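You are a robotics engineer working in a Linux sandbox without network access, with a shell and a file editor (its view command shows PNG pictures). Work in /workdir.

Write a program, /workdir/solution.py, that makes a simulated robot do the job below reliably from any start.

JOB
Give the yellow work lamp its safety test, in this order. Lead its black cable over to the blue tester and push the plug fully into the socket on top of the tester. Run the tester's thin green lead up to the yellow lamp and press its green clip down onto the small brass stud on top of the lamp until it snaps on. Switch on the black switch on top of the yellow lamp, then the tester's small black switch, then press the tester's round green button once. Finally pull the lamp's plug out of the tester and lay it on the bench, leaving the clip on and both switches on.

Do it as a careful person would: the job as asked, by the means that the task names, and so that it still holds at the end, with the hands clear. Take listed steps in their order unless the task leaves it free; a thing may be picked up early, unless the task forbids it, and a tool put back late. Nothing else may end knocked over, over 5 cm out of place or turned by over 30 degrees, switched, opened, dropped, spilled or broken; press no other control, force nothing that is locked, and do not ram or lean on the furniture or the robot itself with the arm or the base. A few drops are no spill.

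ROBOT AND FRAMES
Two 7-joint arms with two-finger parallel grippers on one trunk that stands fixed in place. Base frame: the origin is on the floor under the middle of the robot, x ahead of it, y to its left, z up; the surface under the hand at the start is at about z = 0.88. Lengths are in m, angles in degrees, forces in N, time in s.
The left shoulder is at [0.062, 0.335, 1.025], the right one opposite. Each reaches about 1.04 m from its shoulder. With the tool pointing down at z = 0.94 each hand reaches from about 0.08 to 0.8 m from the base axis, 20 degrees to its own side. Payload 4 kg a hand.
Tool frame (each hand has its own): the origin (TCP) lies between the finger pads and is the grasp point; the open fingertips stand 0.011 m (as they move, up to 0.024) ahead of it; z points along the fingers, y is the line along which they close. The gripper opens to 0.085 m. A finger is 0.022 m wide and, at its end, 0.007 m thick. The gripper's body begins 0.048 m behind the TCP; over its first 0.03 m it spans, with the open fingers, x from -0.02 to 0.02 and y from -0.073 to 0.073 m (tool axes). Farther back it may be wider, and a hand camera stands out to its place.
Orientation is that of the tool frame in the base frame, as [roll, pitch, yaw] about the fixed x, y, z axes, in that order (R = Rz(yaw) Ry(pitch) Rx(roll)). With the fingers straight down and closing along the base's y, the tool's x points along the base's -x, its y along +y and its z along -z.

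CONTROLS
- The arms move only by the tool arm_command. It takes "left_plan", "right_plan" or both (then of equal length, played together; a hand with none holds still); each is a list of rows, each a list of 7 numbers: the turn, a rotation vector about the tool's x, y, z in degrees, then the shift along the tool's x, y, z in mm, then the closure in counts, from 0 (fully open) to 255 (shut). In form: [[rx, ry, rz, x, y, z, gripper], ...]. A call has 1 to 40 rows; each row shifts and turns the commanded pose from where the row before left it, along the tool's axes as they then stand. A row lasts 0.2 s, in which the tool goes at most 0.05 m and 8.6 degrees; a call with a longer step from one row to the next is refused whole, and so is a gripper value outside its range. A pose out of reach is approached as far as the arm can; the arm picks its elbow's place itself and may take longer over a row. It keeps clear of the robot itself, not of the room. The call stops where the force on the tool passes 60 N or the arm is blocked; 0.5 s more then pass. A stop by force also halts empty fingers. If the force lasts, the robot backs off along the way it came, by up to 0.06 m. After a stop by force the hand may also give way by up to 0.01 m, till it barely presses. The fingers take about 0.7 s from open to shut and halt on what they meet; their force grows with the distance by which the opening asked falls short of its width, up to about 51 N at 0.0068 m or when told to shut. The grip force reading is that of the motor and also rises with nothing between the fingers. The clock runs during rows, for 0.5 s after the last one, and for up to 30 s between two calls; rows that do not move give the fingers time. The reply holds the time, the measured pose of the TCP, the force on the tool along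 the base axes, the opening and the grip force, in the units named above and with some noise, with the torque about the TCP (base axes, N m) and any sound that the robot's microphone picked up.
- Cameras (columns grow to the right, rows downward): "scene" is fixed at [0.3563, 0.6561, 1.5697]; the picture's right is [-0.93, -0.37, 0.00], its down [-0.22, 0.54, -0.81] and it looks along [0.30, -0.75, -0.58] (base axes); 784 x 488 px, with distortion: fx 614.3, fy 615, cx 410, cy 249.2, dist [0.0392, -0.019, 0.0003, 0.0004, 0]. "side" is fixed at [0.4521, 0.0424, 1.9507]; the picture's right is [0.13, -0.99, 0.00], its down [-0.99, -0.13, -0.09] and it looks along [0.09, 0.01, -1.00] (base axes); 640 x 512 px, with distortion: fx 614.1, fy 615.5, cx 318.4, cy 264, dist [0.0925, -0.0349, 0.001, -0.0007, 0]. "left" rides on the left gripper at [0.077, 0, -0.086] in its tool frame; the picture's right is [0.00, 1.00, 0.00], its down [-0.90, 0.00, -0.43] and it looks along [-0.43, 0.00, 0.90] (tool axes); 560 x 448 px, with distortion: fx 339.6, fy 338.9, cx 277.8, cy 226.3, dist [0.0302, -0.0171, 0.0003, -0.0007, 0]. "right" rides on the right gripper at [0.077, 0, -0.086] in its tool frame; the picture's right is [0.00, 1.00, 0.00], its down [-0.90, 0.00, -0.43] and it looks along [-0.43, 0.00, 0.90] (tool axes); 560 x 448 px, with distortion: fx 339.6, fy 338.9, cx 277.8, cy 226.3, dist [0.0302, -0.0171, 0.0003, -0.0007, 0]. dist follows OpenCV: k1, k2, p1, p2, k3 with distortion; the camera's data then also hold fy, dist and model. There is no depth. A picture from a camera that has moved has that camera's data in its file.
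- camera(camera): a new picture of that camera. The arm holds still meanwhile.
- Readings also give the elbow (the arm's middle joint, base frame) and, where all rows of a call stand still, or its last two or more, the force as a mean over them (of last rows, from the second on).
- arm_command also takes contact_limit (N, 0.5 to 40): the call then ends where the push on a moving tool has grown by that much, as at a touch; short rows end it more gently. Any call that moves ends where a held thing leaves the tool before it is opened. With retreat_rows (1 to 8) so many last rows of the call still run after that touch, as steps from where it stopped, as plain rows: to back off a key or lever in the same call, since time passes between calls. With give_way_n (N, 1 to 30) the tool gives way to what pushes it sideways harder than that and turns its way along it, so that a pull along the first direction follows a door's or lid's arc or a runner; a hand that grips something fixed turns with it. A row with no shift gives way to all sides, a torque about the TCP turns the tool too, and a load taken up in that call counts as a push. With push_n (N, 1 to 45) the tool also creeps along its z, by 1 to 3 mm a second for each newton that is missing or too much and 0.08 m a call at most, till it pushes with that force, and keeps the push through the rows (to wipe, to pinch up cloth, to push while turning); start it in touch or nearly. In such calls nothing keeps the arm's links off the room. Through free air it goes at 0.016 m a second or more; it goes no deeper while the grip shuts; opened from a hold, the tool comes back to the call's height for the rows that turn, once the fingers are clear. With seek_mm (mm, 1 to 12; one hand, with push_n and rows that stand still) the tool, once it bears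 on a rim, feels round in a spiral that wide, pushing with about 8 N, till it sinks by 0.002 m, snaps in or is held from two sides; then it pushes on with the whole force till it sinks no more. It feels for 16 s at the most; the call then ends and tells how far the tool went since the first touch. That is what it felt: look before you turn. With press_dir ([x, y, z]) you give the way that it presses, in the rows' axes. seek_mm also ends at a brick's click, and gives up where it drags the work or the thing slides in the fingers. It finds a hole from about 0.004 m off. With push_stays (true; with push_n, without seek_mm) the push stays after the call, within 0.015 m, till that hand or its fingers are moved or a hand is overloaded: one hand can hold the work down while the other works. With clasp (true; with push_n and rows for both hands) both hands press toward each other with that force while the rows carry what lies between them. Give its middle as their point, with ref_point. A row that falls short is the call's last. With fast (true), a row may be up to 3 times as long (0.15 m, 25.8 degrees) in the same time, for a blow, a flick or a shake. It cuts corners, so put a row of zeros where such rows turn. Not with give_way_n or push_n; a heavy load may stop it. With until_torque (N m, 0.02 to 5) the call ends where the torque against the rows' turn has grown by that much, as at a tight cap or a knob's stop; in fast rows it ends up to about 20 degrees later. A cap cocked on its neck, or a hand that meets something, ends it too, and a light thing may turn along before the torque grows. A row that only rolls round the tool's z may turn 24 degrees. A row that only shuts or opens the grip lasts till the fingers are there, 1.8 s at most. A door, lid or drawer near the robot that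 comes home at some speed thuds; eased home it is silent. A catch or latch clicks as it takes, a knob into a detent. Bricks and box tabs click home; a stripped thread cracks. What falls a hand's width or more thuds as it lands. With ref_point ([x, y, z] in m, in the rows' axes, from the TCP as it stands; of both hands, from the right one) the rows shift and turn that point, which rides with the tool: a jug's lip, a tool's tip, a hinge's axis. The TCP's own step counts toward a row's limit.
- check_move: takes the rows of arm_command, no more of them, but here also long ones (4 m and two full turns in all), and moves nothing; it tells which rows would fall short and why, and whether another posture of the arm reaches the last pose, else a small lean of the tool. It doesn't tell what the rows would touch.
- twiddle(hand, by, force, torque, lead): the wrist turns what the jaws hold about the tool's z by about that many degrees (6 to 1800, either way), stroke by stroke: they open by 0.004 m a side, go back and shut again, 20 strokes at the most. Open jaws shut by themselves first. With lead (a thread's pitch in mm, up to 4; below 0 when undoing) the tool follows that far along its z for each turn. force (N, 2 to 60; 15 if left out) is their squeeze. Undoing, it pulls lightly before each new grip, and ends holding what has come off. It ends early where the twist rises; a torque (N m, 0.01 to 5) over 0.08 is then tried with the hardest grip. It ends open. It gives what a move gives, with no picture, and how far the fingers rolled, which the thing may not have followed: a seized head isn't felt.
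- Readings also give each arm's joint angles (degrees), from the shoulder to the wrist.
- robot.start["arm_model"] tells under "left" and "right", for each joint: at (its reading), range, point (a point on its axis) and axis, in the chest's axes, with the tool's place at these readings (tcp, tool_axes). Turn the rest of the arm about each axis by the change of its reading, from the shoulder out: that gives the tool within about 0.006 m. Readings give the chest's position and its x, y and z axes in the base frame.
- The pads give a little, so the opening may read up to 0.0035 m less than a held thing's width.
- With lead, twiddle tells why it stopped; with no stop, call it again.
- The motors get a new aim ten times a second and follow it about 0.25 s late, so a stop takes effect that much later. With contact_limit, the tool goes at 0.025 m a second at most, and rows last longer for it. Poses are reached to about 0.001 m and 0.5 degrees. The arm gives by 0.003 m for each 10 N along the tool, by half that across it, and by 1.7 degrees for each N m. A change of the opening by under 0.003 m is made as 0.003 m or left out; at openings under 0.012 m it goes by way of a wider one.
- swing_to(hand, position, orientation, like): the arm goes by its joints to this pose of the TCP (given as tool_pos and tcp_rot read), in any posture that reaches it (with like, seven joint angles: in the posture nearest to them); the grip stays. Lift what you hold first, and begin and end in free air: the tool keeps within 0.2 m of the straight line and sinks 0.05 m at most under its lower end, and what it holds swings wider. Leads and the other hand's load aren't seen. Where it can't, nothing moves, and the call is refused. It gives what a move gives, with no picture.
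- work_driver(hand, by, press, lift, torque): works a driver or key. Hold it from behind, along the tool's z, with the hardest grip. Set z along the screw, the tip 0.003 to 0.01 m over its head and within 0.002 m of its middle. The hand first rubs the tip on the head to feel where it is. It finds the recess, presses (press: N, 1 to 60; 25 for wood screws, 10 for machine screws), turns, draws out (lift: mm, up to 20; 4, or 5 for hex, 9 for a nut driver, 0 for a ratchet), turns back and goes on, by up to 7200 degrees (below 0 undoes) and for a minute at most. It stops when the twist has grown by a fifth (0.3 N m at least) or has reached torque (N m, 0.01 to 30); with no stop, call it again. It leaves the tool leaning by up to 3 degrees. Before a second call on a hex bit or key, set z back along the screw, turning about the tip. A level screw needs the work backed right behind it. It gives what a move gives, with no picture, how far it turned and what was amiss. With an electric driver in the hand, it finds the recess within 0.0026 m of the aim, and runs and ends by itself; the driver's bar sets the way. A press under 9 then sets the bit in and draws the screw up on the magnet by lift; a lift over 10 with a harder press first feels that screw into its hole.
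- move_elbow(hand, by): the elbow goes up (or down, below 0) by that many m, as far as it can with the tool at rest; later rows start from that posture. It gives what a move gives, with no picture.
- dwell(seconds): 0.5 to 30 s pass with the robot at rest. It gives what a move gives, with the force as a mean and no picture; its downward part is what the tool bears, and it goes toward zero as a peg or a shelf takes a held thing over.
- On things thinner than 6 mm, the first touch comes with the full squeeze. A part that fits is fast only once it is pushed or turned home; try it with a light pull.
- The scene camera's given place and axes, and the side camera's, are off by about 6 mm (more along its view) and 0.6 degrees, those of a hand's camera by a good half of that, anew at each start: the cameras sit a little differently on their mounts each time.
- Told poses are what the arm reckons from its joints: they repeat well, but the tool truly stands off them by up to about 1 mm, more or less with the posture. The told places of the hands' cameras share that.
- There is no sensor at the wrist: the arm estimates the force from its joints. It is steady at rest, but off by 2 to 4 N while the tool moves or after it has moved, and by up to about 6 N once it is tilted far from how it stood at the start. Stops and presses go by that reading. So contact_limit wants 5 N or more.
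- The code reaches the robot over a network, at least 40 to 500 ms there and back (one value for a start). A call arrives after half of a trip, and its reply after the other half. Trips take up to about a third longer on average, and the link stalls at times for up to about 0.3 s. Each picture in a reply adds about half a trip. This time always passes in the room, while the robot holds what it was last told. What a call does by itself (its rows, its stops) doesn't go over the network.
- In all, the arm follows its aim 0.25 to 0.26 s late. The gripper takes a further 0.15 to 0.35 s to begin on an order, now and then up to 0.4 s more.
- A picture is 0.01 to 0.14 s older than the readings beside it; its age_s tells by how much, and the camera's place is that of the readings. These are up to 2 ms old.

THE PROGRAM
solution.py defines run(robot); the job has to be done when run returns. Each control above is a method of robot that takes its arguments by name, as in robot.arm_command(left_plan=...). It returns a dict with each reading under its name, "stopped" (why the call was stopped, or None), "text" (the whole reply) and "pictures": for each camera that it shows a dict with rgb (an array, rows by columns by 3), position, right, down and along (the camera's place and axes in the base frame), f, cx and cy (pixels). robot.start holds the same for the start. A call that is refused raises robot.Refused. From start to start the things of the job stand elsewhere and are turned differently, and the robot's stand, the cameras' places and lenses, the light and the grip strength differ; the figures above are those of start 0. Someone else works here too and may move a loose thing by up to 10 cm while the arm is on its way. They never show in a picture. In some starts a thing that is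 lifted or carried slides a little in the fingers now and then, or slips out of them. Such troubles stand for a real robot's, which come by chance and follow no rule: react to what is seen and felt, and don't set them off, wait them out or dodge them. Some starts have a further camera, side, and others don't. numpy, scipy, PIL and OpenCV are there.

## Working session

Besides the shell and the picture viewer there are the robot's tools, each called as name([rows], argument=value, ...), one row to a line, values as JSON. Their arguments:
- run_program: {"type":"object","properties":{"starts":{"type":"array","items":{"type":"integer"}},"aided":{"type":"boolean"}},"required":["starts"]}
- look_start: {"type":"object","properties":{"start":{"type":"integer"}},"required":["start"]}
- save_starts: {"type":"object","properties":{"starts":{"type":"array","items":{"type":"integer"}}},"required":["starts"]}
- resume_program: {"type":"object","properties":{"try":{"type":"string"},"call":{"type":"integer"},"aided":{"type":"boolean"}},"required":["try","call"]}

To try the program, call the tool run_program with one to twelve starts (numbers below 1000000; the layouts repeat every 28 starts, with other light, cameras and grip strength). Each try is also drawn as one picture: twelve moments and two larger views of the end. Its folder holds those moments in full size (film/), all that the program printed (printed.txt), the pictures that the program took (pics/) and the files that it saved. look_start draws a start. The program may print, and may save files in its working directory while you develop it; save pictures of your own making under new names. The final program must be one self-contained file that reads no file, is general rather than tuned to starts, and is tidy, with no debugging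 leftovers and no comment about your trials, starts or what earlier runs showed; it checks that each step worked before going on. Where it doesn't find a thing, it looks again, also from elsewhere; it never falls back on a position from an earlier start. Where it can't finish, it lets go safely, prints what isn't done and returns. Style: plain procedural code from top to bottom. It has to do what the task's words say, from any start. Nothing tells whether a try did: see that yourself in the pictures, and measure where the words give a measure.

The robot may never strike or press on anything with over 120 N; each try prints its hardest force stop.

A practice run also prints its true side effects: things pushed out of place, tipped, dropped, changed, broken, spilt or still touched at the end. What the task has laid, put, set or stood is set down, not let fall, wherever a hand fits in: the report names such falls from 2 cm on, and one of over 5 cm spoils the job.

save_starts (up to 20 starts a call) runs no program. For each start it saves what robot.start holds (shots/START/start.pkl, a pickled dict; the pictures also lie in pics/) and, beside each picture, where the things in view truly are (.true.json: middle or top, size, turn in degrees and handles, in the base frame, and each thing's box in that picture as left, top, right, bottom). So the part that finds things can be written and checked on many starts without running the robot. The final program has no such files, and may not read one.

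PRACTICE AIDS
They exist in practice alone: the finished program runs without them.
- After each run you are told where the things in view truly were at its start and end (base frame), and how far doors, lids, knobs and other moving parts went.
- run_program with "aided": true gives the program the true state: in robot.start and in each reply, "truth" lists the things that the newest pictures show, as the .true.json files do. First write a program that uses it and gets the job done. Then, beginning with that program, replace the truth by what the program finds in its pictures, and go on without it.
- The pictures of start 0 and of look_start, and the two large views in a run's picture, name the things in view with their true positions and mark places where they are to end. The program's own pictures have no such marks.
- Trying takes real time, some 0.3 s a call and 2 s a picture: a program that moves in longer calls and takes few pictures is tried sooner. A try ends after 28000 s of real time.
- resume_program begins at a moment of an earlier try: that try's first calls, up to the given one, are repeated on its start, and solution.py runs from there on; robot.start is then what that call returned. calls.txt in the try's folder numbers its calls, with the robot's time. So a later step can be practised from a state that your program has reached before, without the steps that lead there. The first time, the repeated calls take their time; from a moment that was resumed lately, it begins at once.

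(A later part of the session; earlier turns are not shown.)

```bash
cd /workdir; cat dev/parts/00_head.py dev/parts/10_geometry.py dev/parts/20_arm.py dev/parts/30_room.py
```

```text
"""Safety test of the yellow work lamp, for a robot with two arms.

All lengths are in metres, angles in degrees and forces in newtons. Poses are 4 x 4 matrices in the base frame.
"""
import itertools
import math

import cv2
import numpy as np
from scipy.optimize import least_squares
from scipy.spatial.distance import cdist
from scipy.spatial.transform import Rotation

HANDS = ("left", "right")
UP = np.array([0.0, 0.0, 1.0])
BENCH_Z = 0.88
OPEN = 0.085
WRIST_TO_TCP = 0.3095
CAMERA_PLACE = np.array([0.077, 0.0, -0.086])
CAMERA_SIGHT = np.array([-0.34, 0.0, 0.94])

# The tester's frame lies on the bench under its socket; the tester is bolted to the bench.
FIXTURES = {
    "tester": ((-0.082, -0.062, 0.0), (0.082, 0.202, 0.061)),
    "plate": ((-0.1, -0.08, 0.0), (0.1, 0.222, 0.008)),
    "socket": ((-0.043, -0.043, 0.0), (0.043, 0.043, 0.097)),
    "tester switch": ((-0.05, 0.15, 0.0), (-0.01, 0.17, 0.082)),
    "button": ((-0.043, 0.092, 0.0), (-0.017, 0.118, 0.07)),
    "wall": ((0.335, -2.0, 0.0), (0.6, 1.0, 1.0)),
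    "shelf": ((0.095, -2.0, 0.515), (0.6, 0.72, 0.8)),
    "free outlet": ((0.295, 0.247, 0.112), (0.4, 0.343, 0.208)),
    "tester's outlet": ((0.265, -0.025, 0.09), (0.4, 0.075, 0.208)),
    "lamp's outlet": ((0.265, 0.515, 0.09), (0.4, 0.615, 0.208)),
    "heat gun": ((-0.125, -0.48, 0.0), (0.2, -0.345, 0.37)),
    "heat gun's lead": ((0.15, -0.42, 0.0), (0.4, -0.165, 0.26)),
}

# A lamp's frame lies on the bench under its middle; x points to the stud, y to its back.
LAMP_PARTS = {
    "head": ((-0.061, -0.026, 0.0), (0.061, 0.026, 0.17)),
    "yoke": ((-0.08, -0.016, 0.0), (0.08, 0.016, 0.135)),
    "foot": ((-0.07, -0.052, 0.0), (0.07, 0.052, 0.014)),
    "switch": ((-0.008, -0.016, 0.17), (0.008, 0.016, 0.193)),
}

# The plug's frame lies in the middle of its body; the pins point along -z and the cable leaves along -y.
PLUG_HALF = np.array([0.0177, 0.0197, 0.0134])
PIN_TIPS = np.array([[-0.0095, 0, -0.031], [0.0095, 0, -0.031]])

# Places in the frames of the tester and of the lamp.
SOCKET = np.array([0.0, 0.0, 0.097])
PLUG_HOME = np.array([0.0, 0.0, 0.109])
BUTTON = np.array([-0.03, 0.105, 0.068])
DISPLAY = np.array([0.04, 0.125, 0.062])
TESTER_PIVOT = np.array([-0.03, 0.16, 0.061])
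LEAD_START = np.array([-0.05, 0.21, 0.03])
LAMP_PIVOT = np.array([0.0, 0.0, 0.171])
STUD = np.array([0.04, 0.0, 0.172])
CLIP_HOME = np.array([0.04, 0.0, 0.191])

# Poses of the left hand for a look over the whole bench (position, heading, tilt); the right hand mirrors them.
SURVEY = (((0.45, 0.23, 1.19), 80, 15), ((0.45, 0.2, 1.21), 0, 10),
          ((0.5, 0.19, 1.25), -30, 35), ((0.45, 0.25, 1.27), -10, 52))

known = {}


# ---------------------------------------------------------------- geometry

def unit(vector):
    vector = np.asarray(vector, float)
    return vector / np.maximum(np.linalg.norm(vector, axis=-1, keepdims=True), 1e-12)


def wrapped(degrees):
    return (degrees + 180.0) % 360.0 - 180.0


def bearing(vector):
    """Compass angle of a vector's horizontal part, in degrees."""
    return np.degrees(np.arctan2(vector[..., 1], vector[..., 0]))


def level(degrees):
    """The horizontal unit vector with this bearing."""
    return np.array([math.cos(math.radians(degrees)), math.sin(math.radians(degrees)), 0.0])


def angle_between(first, second):
    return np.degrees(np.arccos(np.clip(np.sum(unit(first) * unit(second), axis=-1), -1, 1)))


def turn(axis, degrees):
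    return Rotation.from_rotvec(unit(axis) * math.radians(degrees)).as_matrix()


def frame(rotation=np.eye(3), position=(0, 0, 0)):
    pose = np.eye(4)
    pose[:3, :3] = rotation
    pose[:3, 3] = position
    return pose


def small_move(six):
    """The pose made of a shift (m) and a rotation vector (rad)."""
    return frame(Rotation.from_rotvec(six[3:]).as_matrix(), six[:3])


def shifted(pose, by):
    return frame(position=by) @ pose


def backed(pose, distance):
    """A tool pose drawn back along its fingers."""
    return pose @ frame(position=(0, 0, -distance))


def placed(pose, points):
    return np.asarray(points, float) @ pose[:3, :3].T + pose[:3, 3]


def inverse(pose):
    return frame(pose[:3, :3].T, -pose[:3, :3].T @ pose[:3, 3])


def turn_between(first, second):
    trace = np.sum(first[..., :3, :3] * second[..., :3, :3], axis=(-2, -1))
    return np.degrees(np.arccos(np.clip((trace - 1) / 2, -1, 1)))


def distance_between(first, second):
    return np.linalg.norm(first[..., :3, 3] - second[..., :3, 3], axis=-1)


def tool_pose(position, heading, tilt, roll=0.0):
    """Fingers leaning by tilt toward heading; with no roll the camera is on the upper side."""
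    down = np.diag([1.0, -1.0, -1.0])
    return frame(turn(UP, heading) @ turn([0, 1, 0], -tilt) @ down @ turn(UP, roll), position)


def between(first, second, shares):
    """Poses on the straight way from first to second; both may be stacks of poses."""
    first, second = np.broadcast_arrays(first, second)
    spin = Rotation.from_matrix(np.swapaxes(first[..., :3, :3], -1, -2) @ second[..., :3, :3]).as_rotvec()
    poses = []
    for share in shares:
        pose = first + share * (second - first)
        pose[..., :3, :3] = first[..., :3, :3] @ Rotation.from_rotvec(spin * share).as_matrix()
        poses.append(pose)
    return poses


def box(pose, low, high):
    """An obstacle: a box between two corners given in the axes of pose."""
    low, high = np.array(low, float), np.array(high, float)
    return inverse(pose @ frame(position=(low + high) / 2)), (high - low) / 2


def box_distance(obstacle, points):
    to_box, half = obstacle
    beyond = np.abs(placed(to_box, points)) - half
    return np.linalg.norm(np.maximum(beyond, 0), axis=-1) + np.minimum(beyond.max(axis=-1), 0)


# ---------------------------------------------------------------- model of the arms

def arm_chain(hand, angles):
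    """Tool poses, joint points and joint axes for a stack of joint angles."""
    model = known["model"][hand]
    count = len(angles)
    rotation, origin = np.tile(np.eye(3), (count, 1, 1)), np.tile(known["chest"], (count, 1))
    points, axes = np.empty((count, 7, 3)), np.empty((count, 7, 3))
    for joint in range(7):
        point, axis = np.array(model["point"][joint]), unit(model["axis"][joint])
        points[:, joint], axes[:, joint] = rotation @ point + origin, rotation @ axis
        angle = np.radians(angles[:, joint] - model["at"][joint])[:, None, None]
        skew = np.cross(np.eye(3), axis)
        rotation = rotation @ (np.eye(3) + np.sin(angle) * skew + (1 - np.cos(angle)) * (skew @ skew))
        origin = points[:, joint] - rotation @ point
    tool = np.tile(np.eye(4), (count, 1, 1))
    tool[:, :3, :3] = rotation @ unit(model["tool_axes"]).T
    tool[:, :3, 3] = rotation @ model["tcp"] + origin
    return tool, points, axes


def jacobian(tool, points, axes):
    return np.concatenate([np.cross(axes, tool[:, None, :3, 3] - points), axes], axis=2).transpose(0, 2, 1)


def pose_error(tool, goal):
    spin = goal[:, :3, :3] @ tool[:, :3, :3].transpose(0, 2, 1)
    return np.hstack([goal[:, :3, 3] - tool[:, :3, 3], Rotation.from_matrix(spin).as_rotvec()])


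def step_joints(hand, angles, goal, rounds):
    """Joint angles nearer to the goal poses by the least joint motion, as the arm chooses them."""
    for _ in range(rounds):
        tool, points, axes = arm_chain(hand, angles)
        slope = jacobian(tool, points, axes)
        pull = np.linalg.solve(slope @ slope.transpose(0, 2, 1) + 1e-4 * np.eye(6), pose_error(tool, goal)[..., None])
        change = np.degrees(slope.transpose(0, 2, 1) @ pull)[..., 0]
        angles = angles + change / np.maximum(1, np.abs(change).max(axis=1, keepdims=True) / 25)
    return angles


def elbow_up(hand, goal):
    """Joint angles for a stack of tool poses, with the elbow above the line from shoulder to wrist."""
    _, points, _ = arm_chain(hand, np.zeros((1, 7)))
    upper, fore = np.linalg.norm(points[0, 3] - points[0, 1]), np.linalg.norm(points[0, 5] - points[0, 3])
    line = goal[:, :3, 3] - WRIST_TO_TCP * goal[:, :3, 2] - points[0, 1]
    span = np.clip(np.linalg.norm(line, axis=1), 0.2, upper + fore - 0.004)
    angles = np.zeros((len(goal), 7))
    angles[:, 0] = -bearing(line) if hand == "left" else bearing(line)
    angles[:, 1] = angle_between(line, UP) - np.degrees(np.arccos((upper**2 + span**2 - fore**2) / (2 * upper * span)))
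    angles[:, 3] = 180 - np.degrees(np.arccos((upper**2 + fore**2 - span**2) / (2 * upper * fore)))
    angles[:, 5] = 45.0
    for _ in range(12):
        tool, points, axes = arm_chain(hand, angles)
        wrist = axes[:, 4:].transpose(0, 2, 1)
        normal = wrist.transpose(0, 2, 1) @ wrist + 0.02 * np.eye(3)
        change = np.degrees(np.linalg.solve(normal, wrist.transpose(0, 2, 1) @ pose_error(tool, goal)[:, 3:, None]))
        angles[:, 4:] += np.clip(change[..., 0], -35, 35)
    return step_joints(hand, angles, goal, 5)


def elbow_aside(points):
    """How far the elbow stands off the upright plane through shoulder and wrist."""
    return np.abs(np.sum((points[:, 3] - points[:, 1]) * unit(np.cross(points[:, 5] - points[:, 1], UP)), axis=1))


def tip_reach(width):
    """How far the fingertips stand ahead of the TCP at this opening."""
    return 0.024 - 0.013 * (width / OPEN) ** 2.3


def hand_balls(width):
    """Balls (x, y, z, radius) in the tool frame that cover the hand at this opening."""
    tip, half = tip_reach(width), width / 2
    finger = [(x, half + 0.004, tip - back, 0.004) for x in (-0.007, 0.007) for back in (0.004, 0.016, 0.03)]
    finger += [(0, half + 0.013, tip - 0.036, 0.014), (0, 0.5 * half + 0.028, tip - 0.058, 0.02),
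               (0, 0.25 * half + 0.042, -0.07, 0.021), (0.06, 0.027, -0.172, 0.034), (-0.048, 0.01, -0.1, 0.021)]
    body = [(0, 0, -0.075, 0.032), (0, 0, -0.11, 0.042), (0.083, 0, -0.098, 0.025), (-0.048, 0, -0.125, 0.027)]
    body += [(0, 0, z, 0.048) for z in (-0.15, -0.19, -0.23, -0.27)]
    return np.array(finger + [(x, -y, z, radius) for x, y, z, radius in finger] + body)


def arm_balls(tool, points, width, load=None):
    """Centres and radii of balls that cover hand, load and arm, for stacks of postures."""
    balls = hand_balls(width) if load is None else np.vstack([hand_balls(width), load])
    centres = [balls[:, :3] @ tool[:, :3, :3].transpose(0, 2, 1) + tool[:, None, :3, 3]]
    radii = [balls[:, 3]]
    for first, last, sizes in ((1, 3, (0.055, 0.05, 0.05, 0.05, 0.055, 0.07)), (3, 5, (0.06, 0.047, 0.045, 0.05, 0.06))):
        share = np.linspace(0, 1, len(sizes) + 1)[1:, None]
        centres.append(points[:, None, first] * (1 - share) + points[:, None, last] * share)
        radii.append(sizes)
    return np.concatenate(centres, axis=1), np.concatenate(radii)


# ---------------------------------------------------------------- what the arms must keep off

def named_boxes():
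    """Boxes round the furniture and round the things found so far, with some room to spare."""
    boxes = {"bench": box(frame(), (0.24, -2, 0.7), (1.2, 0.7, BENCH_Z)),
             "trunk": box(frame(), (-0.2, -0.42, 0.7), (0.17, 0.42, 0.9))}
    if "tester" in known:
        for name, (low, high) in FIXTURES.items():
            boxes[name] = box(known["tester"], low, high)
    for name in ("lamp", "other lamp"):
        if name in known:
            spare = 0.0 if name == "lamp" else 0.012
            for part, (low, high) in LAMP_PARTS.items():
                boxes[f"{name} {part}"] = box(known[name], np.array(low) - spare, np.array(high) + spare)
    if "clip" in known:
        boxes["clip"] = box(known["clip"], (-0.014, -0.014, -0.017), (0.014, 0.014, 0.019))
    if "plug" in known:
        boxes["plug"] = box(known["plug"], -PLUG_HALF - 0.002, PLUG_HALF + 0.002)
    return boxes


def obstacles(leave_out=()):
    return [obstacle for name, obstacle in named_boxes().items() if name not in leave_out]


def boxes_of(*words):
    return [obstacle for name, obstacle in named_boxes().items() if name.endswith(words)]


def room_at(points, boxes):
    return np.min([box_distance(obstacle, points) for obstacle in boxes], axis=0)


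def clearance(hand, angles, width, load=None, leave_out=()):
    """Least room between the arm and anything else for a stack of postures; negative past a joint's limit."""
    tool, points, _ = arm_chain(hand, angles)
    centres, radii = arm_balls(tool, points, width, load)
    room = (room_at(centres, obstacles(leave_out)) - radii).min(axis=1)
    if "other arm" not in leave_out:
        other = other_hand(hand)
        other_tool, other_points, _ = arm_chain(other, joints(other)[None])
        other_centres, other_radii = arm_balls(other_tool, other_points, OPEN)
        big = other_radii > 0.012
        gaps = cdist(centres.reshape(-1, 3), other_centres[0, big]) - other_radii[big]
        room = np.minimum(room, (gaps.min(axis=1).reshape(len(angles), -1) - radii).min(axis=1) - 0.025)
    limits = np.array(known["model"][hand]["range"]) + [3, -3]
    limits[3, 0] = 16.0
    outside = ((angles < limits[:, 0]) | (angles > limits[:, 1])).any(axis=1)
    return np.where(outside, -1.0, room)


def awkwardness(hand, poses, width, load=None, leave_out=()):
    """A cost for each of these tool poses with the elbow up; infinite where it is blocked or out of reach."""
    cost = np.full(len(poses), np.inf)
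    wrist = poses[:, :3, 3] - WRIST_TO_TCP * poses[:, :3, 2]
    near = np.flatnonzero((np.linalg.norm(wrist - shoulder(hand), axis=1) < 0.725) & (poses[:, 2, 2] < 0.05))
    if len(near):
        angles = elbow_up(hand, poses[near])
        room = clearance(hand, angles, width, load, leave_out)
        fine = np.abs(pose_error(arm_chain(hand, angles)[0], poses[near])).max(axis=1) < 0.001
        fine &= (np.abs(angles[:, 5]) > 12) & (room > 0.001)
        strains = [1 - room / 0.025, 1.5 - angles[:, 3] / 35, angles[:, 3] / 15 - 7.3, np.abs(angles[:, 4]) / 50 - 0.7,
                   np.minimum(1.8 - angles[:, 5] / 22, 1.9), np.abs(angles[:, 6]) / 50 - 2]
        cost[near[fine]] = (np.maximum(strains, 0) ** 2).sum(axis=0)[fine]
    return cost


def effort(hand, poses):
    """A cost for the leverage that an upright push or pull at these tool poses has on shoulder and wrist."""
    reach = np.linalg.norm(poses[:, :2, 3] - shoulder(hand)[:2], axis=1)
    return (reach / 0.6) ** 4 + 4 * (1 - poses[:, 2, 2] ** 2) ** 2


def trace(hand, routes, width, load=None, leave_out=()):
    """Plays routes (lists of poses from the present one on) on the model; gives a cost each, infinite if blocked."""
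    routes = np.asarray(routes)
    angles = np.tile(joints(hand), (len(routes), 1))
    first = arm_chain(hand, angles[:1])[0][0]
    least = min(0.001, clearance(hand, angles[:1], width, load, leave_out)[0] - 0.001)
    cost, alive, behind = np.zeros(len(routes)), np.arange(len(routes)), np.tile(first, (len(routes), 1, 1))
    for leg in range(routes.shape[1]):
        error = pose_error(behind, routes[:, leg])
        length = np.linalg.norm(error[:, :3], axis=1) + 0.15 * np.linalg.norm(error[:, 3:], axis=1)
        steps = int(length[alive].max() / 0.02) + 1
        for goal in between(behind, routes[:, leg], np.arange(1, steps + 1) / steps):
            moved = step_joints(hand, angles[alive], goal[alive], 3)
            room = clearance(hand, moved, width, load, leave_out)
            tool, points, _ = arm_chain(hand, moved)
            fine = np.abs(pose_error(tool, goal[alive])).max(axis=1) < 0.002
            swing = np.abs(moved - angles[alive]).max(axis=1)
            cramped = np.clip(1 - room / 0.04, 0, 1) ** 2 + np.clip(1 - moved[:, 3] / 30, 0, 1)
            cramped += np.clip(1 - np.abs(moved[:, 5]) / 25, 0, 1) + (elbow_aside(points) / 0.25) ** 2
            cost[alive] += length[alive] / steps * (1 + 6 * cramped) + 0.002 * swing
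            angles[alive] = moved
            alive = alive[fine & (room > least) & (swing < 25)]
            if not len(alive):
                return np.full(len(routes), np.inf)
        behind = routes[:, leg]
    return np.where(np.isin(np.arange(len(routes)), alive), cost, np.inf)


def detours(hand, goal, count, spread):
    """Routes to goal over two poses on the way, scattered round the straight way and round the joints' way."""
    start, random = aim(hand), known["random"]
    shares = np.array([[1 / 3], [2 / 3]])
    by_joints = arm_chain(hand, joints(hand) * (1 - shares) + elbow_up(hand, goal[None]) * shares)[0]
    ways = [np.array(between(start, goal, shares[:, 0])), by_joints]
    routes = [[*way, goal] for way in ways]
    for index in range(count):
        size = spread * random.uniform(0.15, 1)
        common = random.normal(0, 0.08, 3) + [-0.03, 0, 0.08]
        vias = []
        for via, end in zip(ways[index % 2], (start, goal)):
            near_end = via[:3, 3] + random.uniform(0, 1) * (end[:3, 3] - via[:3, 3])
            spin = Rotation.from_rotvec(size * random.normal(0, 0.25, 3)).as_matrix()
            vias.append(frame(spin @ via[:3, :3], near_end + size * (common + random.normal(0, 0.04, 3))))
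        routes.append([*vias, goal])
    return np.array(routes)
```

```bash
cd /workdir; cat dev/parts/40_motion.py dev/parts/50_camera.py dev/parts/55_vision.py
```

```text
# ---------------------------------------------------------------- moving the arms

def other_hand(hand):
    return HANDS[hand == "left"]


def shoulder(hand):
    return np.array(known["model"][hand]["point"][1]) + known["chest"]


def joints(hand):
    return np.array(known["reading"][f"{hand}_joint angles"], float)


def measured(hand):
    reading = known["reading"]
    rotation = Rotation.from_euler("xyz", reading[f"{hand}_tcp_rot"], degrees=True).as_matrix()
    return frame(rotation, reading[f"{hand}_tool_pos"])


def aim(hand):
    """The pose that the hand was last told to take."""
    return known["aim"][hand]


def force(hand):
    return np.array(known["reading"][f"{hand}_wrist_force"], float)


def opening(hand):
    return known["reading"][f"{hand}_width"]


def call(control, **arguments):
    """Uses one of the robot's controls and keeps the readings and the sounds of its reply."""
    reply = getattr(known["robot"], control)(**arguments)
    known["sounds"] += [line for line in reply["text"].splitlines() if line.startswith("heard")]
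    if control != "camera":
        known["reading"] = reply
    return reply


def listen():
    known["sounds"] = []


def heard(sound):
    """Whether there was such a sound since listening began."""
    return any(sound in line for line in known["sounds"])


def plan_of(hand, rows):
    return {f"{hand}_plan": [[float(value) for value in row] + [known["closure"][hand]] for row in rows]}


def send(hand, rows, **options):
    """Plays rows on one hand; tells whether they ran to their end."""
    for first in range(0, len(rows), 40):
        call("arm_command", **plan_of(hand, rows[first:first + 40]), **options)
        if known["reading"]["stopped"] or "push_n" in options:
            known["aim"][hand] = measured(hand)
            return not known["reading"]["stopped"]
    return True


def rows_along(start, poses, pace):
    rows = []
    for goal in poses:
        shift = goal[:3, 3] - start[:3, 3]
        spin = Rotation.from_matrix(start[:3, :3].T @ goal[:3, :3]).as_rotvec(degrees=True)
        count = int(max(np.linalg.norm(shift) / pace, np.linalg.norm(spin) / min(8.0, 300 * pace))) + 1
        for pose in between(start, goal, np.arange(count) / count):
            rows.append(np.r_[spin / count, 1000 * pose[:3, :3].T @ shift / count])
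        start = goal
    return rows


def move(hand, *poses, pace=0.035, **options):
    """Straight moves through these poses, at pace metres a row; tells whether nothing stopped them."""
    rows = rows_along(aim(hand), poses, pace)
    known["aim"][hand] = poses[-1]
    return send(hand, rows + [np.zeros(6)], **options)


def move_both(goals):
    """Straight moves of both hands at once, well above the bench."""
    rows = {hand: rows_along(aim(hand), [goals[hand]], 0.04) for hand in HANDS}
    count = max(map(len, rows.values())) + 1
    plans = [plan_of(hand, rows[hand] + [np.zeros(6)] * (count - len(rows[hand]))) for hand in HANDS]
    call("arm_command", **plans[0], **plans[1])
    known["aim"] = {hand: measured(hand) if known["reading"]["stopped"] else goals[hand] for hand in HANDS}


def off_aim(hand):
    return distance_between(aim(hand), measured(hand)) > 0.003 or turn_between(aim(hand), measured(hand)) > 1.5


def forget_strain(hand):
    """In free air: lets the arm catch up with its aim, or else makes the aim agree with the arm."""
    if off_aim(hand):
        send(hand, [np.zeros(6)] * 3)
    if off_aim(hand):
        known["aim"][hand] = measured(hand)


def settle_at(hand, goal, pace=0.015):
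    """Moves to a pose in free air and takes out what the arm misses it by."""
    move(hand, goal, pace=pace)
    for _ in range(2):
        if distance_between(goal, measured(hand)) < 0.0009 and turn_between(goal, measured(hand)) < 0.9:
            break
        move(hand, between(aim(hand), aim(hand) @ inverse(measured(hand)) @ goal, [0.75])[0])


def want_fingers(hand, width):
    """Sets the opening that the next rows ask for."""
    known["closure"][hand] = int(np.clip(round(255 * (1 - width / OPEN)), 0, 255))


def set_fingers(hand, width):
    want_fingers(hand, width)
    send(hand, [np.zeros(6)])


def press(hand, push, rows=7, **options):
    """Pushes straight down with this force."""
    down = -aim(hand)[2, :3]
    send(hand, [np.zeros(6)] * rows, push_n=push, press_dir=down.tolist(), **options)


def press_till_snap(hand, pushes):
    """Presses harder and harder till something snaps in, then eases off; tells whether it did."""
    for push in pushes:
        if not heard("snap"):
            press(hand, push)
    if not heard("snap") and force(hand)[2] > 38:
        send(hand, [np.r_[0, 0, 0, -aim(hand)[2, :3]]] * 5 + [np.zeros(6)] * 2)
    press(hand, 2, rows=5)
    return heard("snap")


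def raise_elbow(hand):
    ideal = arm_chain(hand, elbow_up(hand, aim(hand)[None]))[1][0, 3]
    elbow = np.array(known["reading"][f"{hand}_elbow"])
    if np.linalg.norm(ideal - elbow) > 0.06 and ideal[2] - elbow[2] > 0.005:
        try:
            call("move_elbow", hand=hand, by=float(ideal[2] - elbow[2]))
        except known["robot"].Refused:
            return


def travel(hand, goal, load=None, leave_out=(), pace=0.04, extra_cost=None):
    """Takes the hand to a pose by a way that is clear of everything known; tells whether it got there."""
    forget_strain(hand)
    width = max(opening(hand), OPEN * (1 - known["closure"][hand] / 255))
    for count, spread in ((40, 0.7), (200, 1.3), (400, 1.8)):
        routes = detours(hand, goal, count, spread)
        cost = trace(hand, routes, width, load, leave_out)
        if extra_cost:
            cost = cost + [extra_cost(route) for route in routes]
        if np.isfinite(cost.min()):
            if not move(hand, *routes[np.argmin(cost)], pace=pace):
                return False
            raise_elbow(hand)
            forget_strain(hand)
            if 0.003 < distance_between(goal, aim(hand)) < 0.03:
                move(hand, goal, pace=0.01)
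            return distance_between(goal, measured(hand)) < 0.008
    return False


def mirrored(hand, position, heading, tilt):
    """A pose of the left hand, or its mirror image for the right one."""
    side = 1 if hand == "left" else -1
    return tool_pose(np.array(position) * [1, side, 1], side * heading, tilt)


def rest_pose(hand):
    return mirrored(hand, (0.42, 0.36, 1.27), 0, 35)


def swing_to_rest(hand):
    """Swings a hand that is well above the bench to its rest, in the posture with the elbow up."""
    goal = rest_pose(hand)
    call("swing_to", hand=hand, position=goal[:3, 3].tolist(), like=elbow_up(hand, goal[None])[0].tolist(),
         orientation=Rotation.from_matrix(goal[:3, :3]).as_euler("xyz", degrees=True).tolist())
    known["aim"][hand] = measured(hand)


def park(hand):
    """Takes an empty hand back to its rest."""
    goal = rest_pose(hand)
    if (distance_between(aim(hand), goal) > 0.01 or turn_between(aim(hand), goal) > 3) and not travel(hand, goal):
        return False
    if np.abs(joints(hand) - elbow_up(hand, goal[None])[0]).max() > 20:
        swing_to_rest(hand)
    return True


# ---------------------------------------------------------------- cameras

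def take_picture(camera):
    """A new view: the picture, the camera's corrected pose and, for a hand camera, the hand's state."""
    view = dict(call("camera", camera=camera)["pictures"][camera], camera=camera)
    view["told"] = frame(unit([view["right"], view["down"], view["along"]]).T, view["position"])
    view["pose"] = view["told"] @ known["mount error"].get(camera, np.eye(4))
    view["screens"] = [screen for hand in HANDS for screen in finger_boxes(measured(hand), opening(hand))]
    if camera in HANDS:
        view["tool"] = measured(camera)
    if camera not in known["gain"]:
        balance(view)
    return view


def project(view, points):
    local = (np.asarray(points, float) - view["pose"][:3, 3]) @ view["pose"][:3, :3]
    depth = np.maximum(local[..., 2], 1e-3)
    x, y = np.clip(local[..., 0] / depth, -1.5, 1.5), np.clip(local[..., 1] / depth, -1.5, 1.5)
    k1, k2, p1, p2, k3 = view.get("dist", np.zeros(5))
    square = x * x + y * y
    scale = 1 + square * (k1 + square * (k2 + square * k3))
    return np.stack([view["f"] * (x * scale + 2 * p1 * x * y + p2 * (square + 2 * x * x)) + view["cx"],
                     view.get("fy", view["f"]) * (y * scale + p1 * (square + 2 * y * y) + 2 * p2 * x * y) + view["cy"]], -1)


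def camera_rays(view, pixels):
    """Directions of these pixels in the camera's own axes."""
    lens = np.array([[view["f"], 0, view["cx"]], [0, view.get("fy", view["f"]), view["cy"]], [0, 0, 1]])
    flat = cv2.undistortPoints(np.asarray(pixels, float).reshape(-1, 1, 2), lens, np.array(view.get("dist", np.zeros(5))))
    return unit(np.c_[flat[:, 0], np.ones(len(flat))])


def on_plane(pose, rays, height):
    """Where rays from a camera pose meet a level plane."""
    rays = rays @ pose[:3, :3].T
    return pose[:3, 3] + rays * ((height - pose[2, 3]) / rays[:, 2])[:, None]


def sample(image, pixels):
    """Image values at a grid or list of pixel positions; zero outside the picture."""
    grid = np.asarray(pixels, np.float32).reshape(len(pixels), -1, 2)
    return cv2.remap(np.asarray(image, np.float32), grid[..., 0], grid[..., 1], cv2.INTER_LINEAR)


def viewing_pose(target, distance, heading, tilt, roll=0.0):
    """The tool pose from which the hand camera has target in clear view, just beyond the fingertips."""
    pose = tool_pose(target, heading, tilt, roll)
    return shifted(pose, -pose[:3, :3] @ (CAMERA_PLACE + distance * CAMERA_SIGHT))


def calibrate(hand, views):
    """Finds how the hand camera sits on its mount, from the grain of the bench as seen from several poses."""
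    finder = cv2.SIFT_create(1500, contrastThreshold=0.008)
    features = []
    for view in views:
        spots, looks = finder.detectAndCompute(cv2.cvtColor(view["rgb"], cv2.COLOR_RGB2GRAY), None)
        features.append((camera_rays(view, [spot.pt for spot in spots]), looks))
    pairs = []
    for first, second in itertools.combinations(range(len(views)), 2):
        matches = cv2.BFMatcher(crossCheck=True).match(features[first][1], features[second][1])
        rays = features[first][0][[m.queryIdx for m in matches]], features[second][0][[m.trainIdx for m in matches]]
        gap = on_plane(views[first]["told"], rays[0], BENCH_Z) - on_plane(views[second]["told"], rays[1], BENCH_Z)
        close = np.linalg.norm(gap, axis=1) < 0.02
        pairs.append((views[first]["told"], rays[0][close], views[second]["told"], rays[1][close]))

    def misfit(guess):
        error, height = small_move(guess[:6]), BENCH_Z + guess[6]
        gaps = [(on_plane(one @ error, rays, height) - on_plane(two @ error, others, height))[:, :2].ravel()
                for one, rays, two, others in pairs]
        return np.concatenate(gaps + [guess * [0.1, 0.1, 0.1, 0.05, 0.05, 0.05, 0.2]])

    guess = np.zeros(7)
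    for scale in (0.004, 0.0015, 0.0005):
        guess = least_squares(misfit, guess, loss="cauchy", f_scale=scale, x_scale=0.001).x
    known["mount error"][hand] = small_move(guess[:6])
    for view in views:
        view["pose"] = view["told"] @ known["mount error"][hand]


# ---------------------------------------------------------------- finding shapes in pictures

def tone(view, colour):
    """How much each pixel has this colour, with 0.5 as the borderline; the bench serves as the white balance."""
    if colour not in view:
        red, green, blue = np.moveaxis(view["rgb"] * known["gain"][view["camera"]], -1, 0)
        most, least = np.maximum.reduce([red, green, blue]), np.minimum.reduce([red, green, blue])
        excess = {"black": lambda: (128 - 2 * most + least) / 110,
                  "yellow": lambda: ((np.minimum(red, green) - blue) / (green + 20) - 0.41) / 0.35,
                  "green": lambda: ((green - np.maximum(red, blue)) / (green + 20) - 0.13) / 0.42,
                  "blue": lambda: ((blue - red) / (blue + 20) - 0.25) / 0.45,
                  "red": lambda: ((red - np.maximum(green, blue)) / (red + 20) - 0.42) / 0.2}
        view[colour] = np.clip(0.5 + excess[colour](), -1.0, 1.1).astype(np.float32)
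    return view[colour]


def in_picture(view, pixels, border=2):
    height, width = view["rgb"].shape[:2]
    return ((pixels > border) & (pixels < np.array([width, height]) - 1 - border)).all(axis=-1)


def grid(xs, ys, height):
    return np.stack(np.broadcast_arrays(xs[:, None], ys[None], height), axis=-1)


def balance(view):
    """Sets a camera's colour gains from a view that is mostly bench."""
    pixels = project(view, grid(np.arange(0.4, 0.86, 0.01), np.arange(-0.4, 0.45, 0.01), BENCH_Z))
    colours = sample(view["rgb"], pixels)[in_picture(view, pixels)]
    wood = colours[(colours[:, 0] > np.maximum(colours[:, 1], 90)) & (colours[:, 1] > 0.9 * colours[:, 2])]
    gain = np.array([205, 170, 145]) / np.median(wood, axis=0) if len(wood) > 50 else np.full(3, 1.15)
    known["gain"][view["camera"]] = gain.astype(np.float32)


def finger_boxes(tool, width):
    tip, half = tip_reach(width), width / 2
    return [box(tool @ frame(turn(UP, side)), low, high) for side in (0, 180) for low, high in (
        ((-0.0125, half - 0.0012, tip - 0.04), (0.0125, half + 0.009, tip + 0.0015)),
        ((-0.02, half - 0.001, -0.06), (0.02, half + 0.035, tip - 0.034)))]


def hidden(origin, points, boxes):
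    """Which points cannot be seen from origin for these boxes."""
    covered = np.zeros(np.shape(points)[:-1], bool)
    for to_box, half in boxes:
        start = placed(to_box, origin)
        step = placed(to_box, points) - start + 1e-12
        low, high = (-half - start) / step, (half - start) / step
        enter, leave = np.minimum(low, high).max(axis=-1), np.maximum(low, high).min(axis=-1)
        covered |= (enter < leave) & (enter < 1) & (leave > 0)
    return covered


def likely_places(views, colour, heights, size, count=1, solids=()):
    """Level poses where a patch of this colour and size (length, width) stands out in most views, the best first.

    It is not sought within the solids, which are boxes, nor expected in views where they hide it.
    """
    cell = min(0.005, size[1] / 6)
    xs, ys = np.arange(0.27, 1.02, cell), np.arange(-0.55, 0.66, cell)
    rim = np.arange(-size[0] / 2 - 0.025, size[0] / 2 + 0.025, cell)
    rim = grid(rim - rim.mean(), rim - rim.mean(), 0.0)
    found = []
    for height in heights:
        points, shown, seen = grid(xs, ys, height), 0.0, 0.0
        free = room_at(points, solids) > size[1] / 4 if solids else True
        for view in views:
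            pixels = project(view, points)
            visible = in_picture(view, pixels) & free
            if "tool" in view:
                visible &= (pixels[..., 1] < view["cy"] + 55) | (np.abs(pixels[..., 0] - view["cx"]) < 100)
            visible[visible] = ~hidden(view["pose"][:3, 3], points[visible], solids)
            shown = shown + visible * np.clip(2 * sample(tone(view, colour), pixels) - 0.5, 0, 1)
            seen = seen + visible
        share = (shown / np.maximum(seen, min(2.3, len(views)))).astype(np.float32) ** 2
        for yaw in range(0, 180, 10) if size[0] > size[1] else [0]:
            beyond = (np.abs(rim @ turn(UP, yaw))[..., :2] - np.array(size) / 2).max(axis=-1)
            inner, outer = beyond < -0.002, (beyond > 0.008) & (beyond < 0.022)
            score = cv2.filter2D(share, -1, inner / inner.sum() - outer / outer.sum())
            for _ in range(count):
                best = np.unravel_index(np.argmax(score), score.shape)
                found.append((score[best], frame(turn(UP, yaw), points[best])))
                score[np.linalg.norm(points - points[best], axis=-1) < 0.04] = 0
    places = []
    for score, pose in sorted(found, key=lambda entry: -entry[0]):
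        if score > 0.12 and all(np.linalg.norm(pose[:2, 3] - other[:2, 3]) > 0.03 for other in places):
            places.append(pose)
    return places[:count]


def rounded_box(half, radius, middle=(0, 0, 0)):
    round_off = unit([step for step in itertools.product(range(4), repeat=3) if sum(step) == 3])
    return np.vstack([(np.array(half) - radius + radius * round_off) * signs
                      for signs in itertools.product((-1, 1), repeat=3)]) + middle


def rod(axis, *rings):
    """Corners of a turned body: each ring is its middle and its radius."""
    across = unit(np.cross(axis, [0.6, 0.48, 0.64]))
    spokes = np.array([turn(axis, degrees) @ across for degrees in range(0, 360, 15)])
    return np.vstack([middle + radius * spokes for middle, radius in rings])


def outline(view, parts, pose, spacing):
    """Points on the visible silhouette of a thing made of convex parts (in its own frame), and their normals."""
    hulls = []
    for part in parts:
        flat = project(view, placed(pose, part))
        order = cv2.convexHull(flat.astype(np.float32), returnPoints=False)[:, 0]
        order = np.r_[order, order[0]]
        hulls.append((part[order], flat[order], unit(np.diff(flat[order], axis=0))[:, ::-1] * [1, -1]))
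    points, normals = [], []
    for hull in hulls:
        corners, flat, outward = hull
        run_up = np.r_[0, np.cumsum(np.linalg.norm(np.diff(flat, axis=0), axis=1))]
        at = np.arange(0, run_up[-1] - 1e-6, max(spacing, run_up[-1] / 250))
        spots = np.stack([np.interp(at, run_up, column) for column in corners.T], axis=-1)
        pixels = project(view, placed(pose, spots))
        free = in_picture(view, pixels, 5)
        for other in hulls:
            if other is not hull:
                free &= ((pixels[:, None] - other[1][:-1]) * other[2]).sum(axis=-1).max(axis=1) > 1.5
        points.append(spots[free])
        normals.append(outward[np.searchsorted(run_up, at, "right") - 1][free])
    points, normals = np.vstack(points), np.vstack(normals)
    visible = ~hidden(view["pose"][:3, 3], placed(pose, points), view["screens"])
    return points[visible], normals[visible]


def edges_near(view, colour, pixels, normals, reach):
    """How far out along each normal the colour ends (px), and whether it ends within reach at all."""
    steps = np.arange(-reach - 2, reach + 2.1, 0.5)
    profile = sample(tone(view, colour), pixels[:, None] + steps[:, None] * normals[:, None])
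    fall = profile[:, :-6] - profile[:, 6:]
    proper = (profile[:, :-6] > 0.25) & (profile[:, 6:] < 0.5) & (fall > 0.25)
    merit = (proper * fall / (1 + (steps[3:-3] / reach) ** 2))[:, 1:-1]
    rows, best = np.arange(len(pixels)), np.argmax(merit, axis=1) + 1
    before, peak, after = fall[rows, best - 1], fall[rows, best], fall[rows, best + 1]
    fine = np.clip(0.5 * (after - before) / np.maximum(2 * peak - before - after, 1e-3), -1.5, 1.5)
    return steps[best + 3] + 0.5 * fine, merit.max(axis=1) > 0


def fit(views, shape, pose, leeway, reaches=(12, 8, 5, 3, 2)):
    """Moves a shape till its silhouette lies on the edges of its colour; gives the pose and the share that does.

    leeway is how far the pose may be off, as a shift (m) and a turn (degrees) in the shape's own axes.
    """
    colour, parts, floor = shape
    scale, first, guess, share = np.array(leeway) * np.r_[np.ones(3), np.radians(np.ones(3))], pose, np.zeros(6), 0.0
    for reach in reaches:
        slopes, gaps, total = [], [], 0
        nudged = np.array([first @ small_move(scale * (guess + step)) for step in 1e-3 * np.eye(6)])
        for view in views:
            points, normals = outline(view, parts, pose, 2.0)
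            points, normals = points[points[:, 2] > floor], normals[points[:, 2] > floor]
            if len(points):
                pixels = project(view, placed(pose, points))
                gap, found = edges_near(view, colour, pixels, normals, reach)
                moved = project(view, points @ nudged[:, :3, :3].transpose(0, 2, 1) + nudged[:, None, :3, 3])
                slopes.append((1e3 * (moved - pixels) * normals).sum(axis=-1).T[found])
                gaps.append(gap[found])
                total += len(points)
        if sum(map(len, gaps)) < 15:
            return pose, 0.0
        slopes, gaps, change = np.vstack(slopes), np.concatenate(gaps), np.zeros(6)
        for _ in range(4):
            weighted = slopes.T * 0.3 / (1 + ((gaps - slopes @ change) / (0.35 * reach)) ** 2)
            change = np.linalg.solve(weighted @ slopes + np.eye(6), weighted @ gaps - guess)
        guess = guess + change
        pose = first @ small_move(scale * guess)
        share = np.exp(-0.5 * ((gaps - slopes @ change) / 1.1) ** 2).sum() / max(total, 40)
    return pose, share
```

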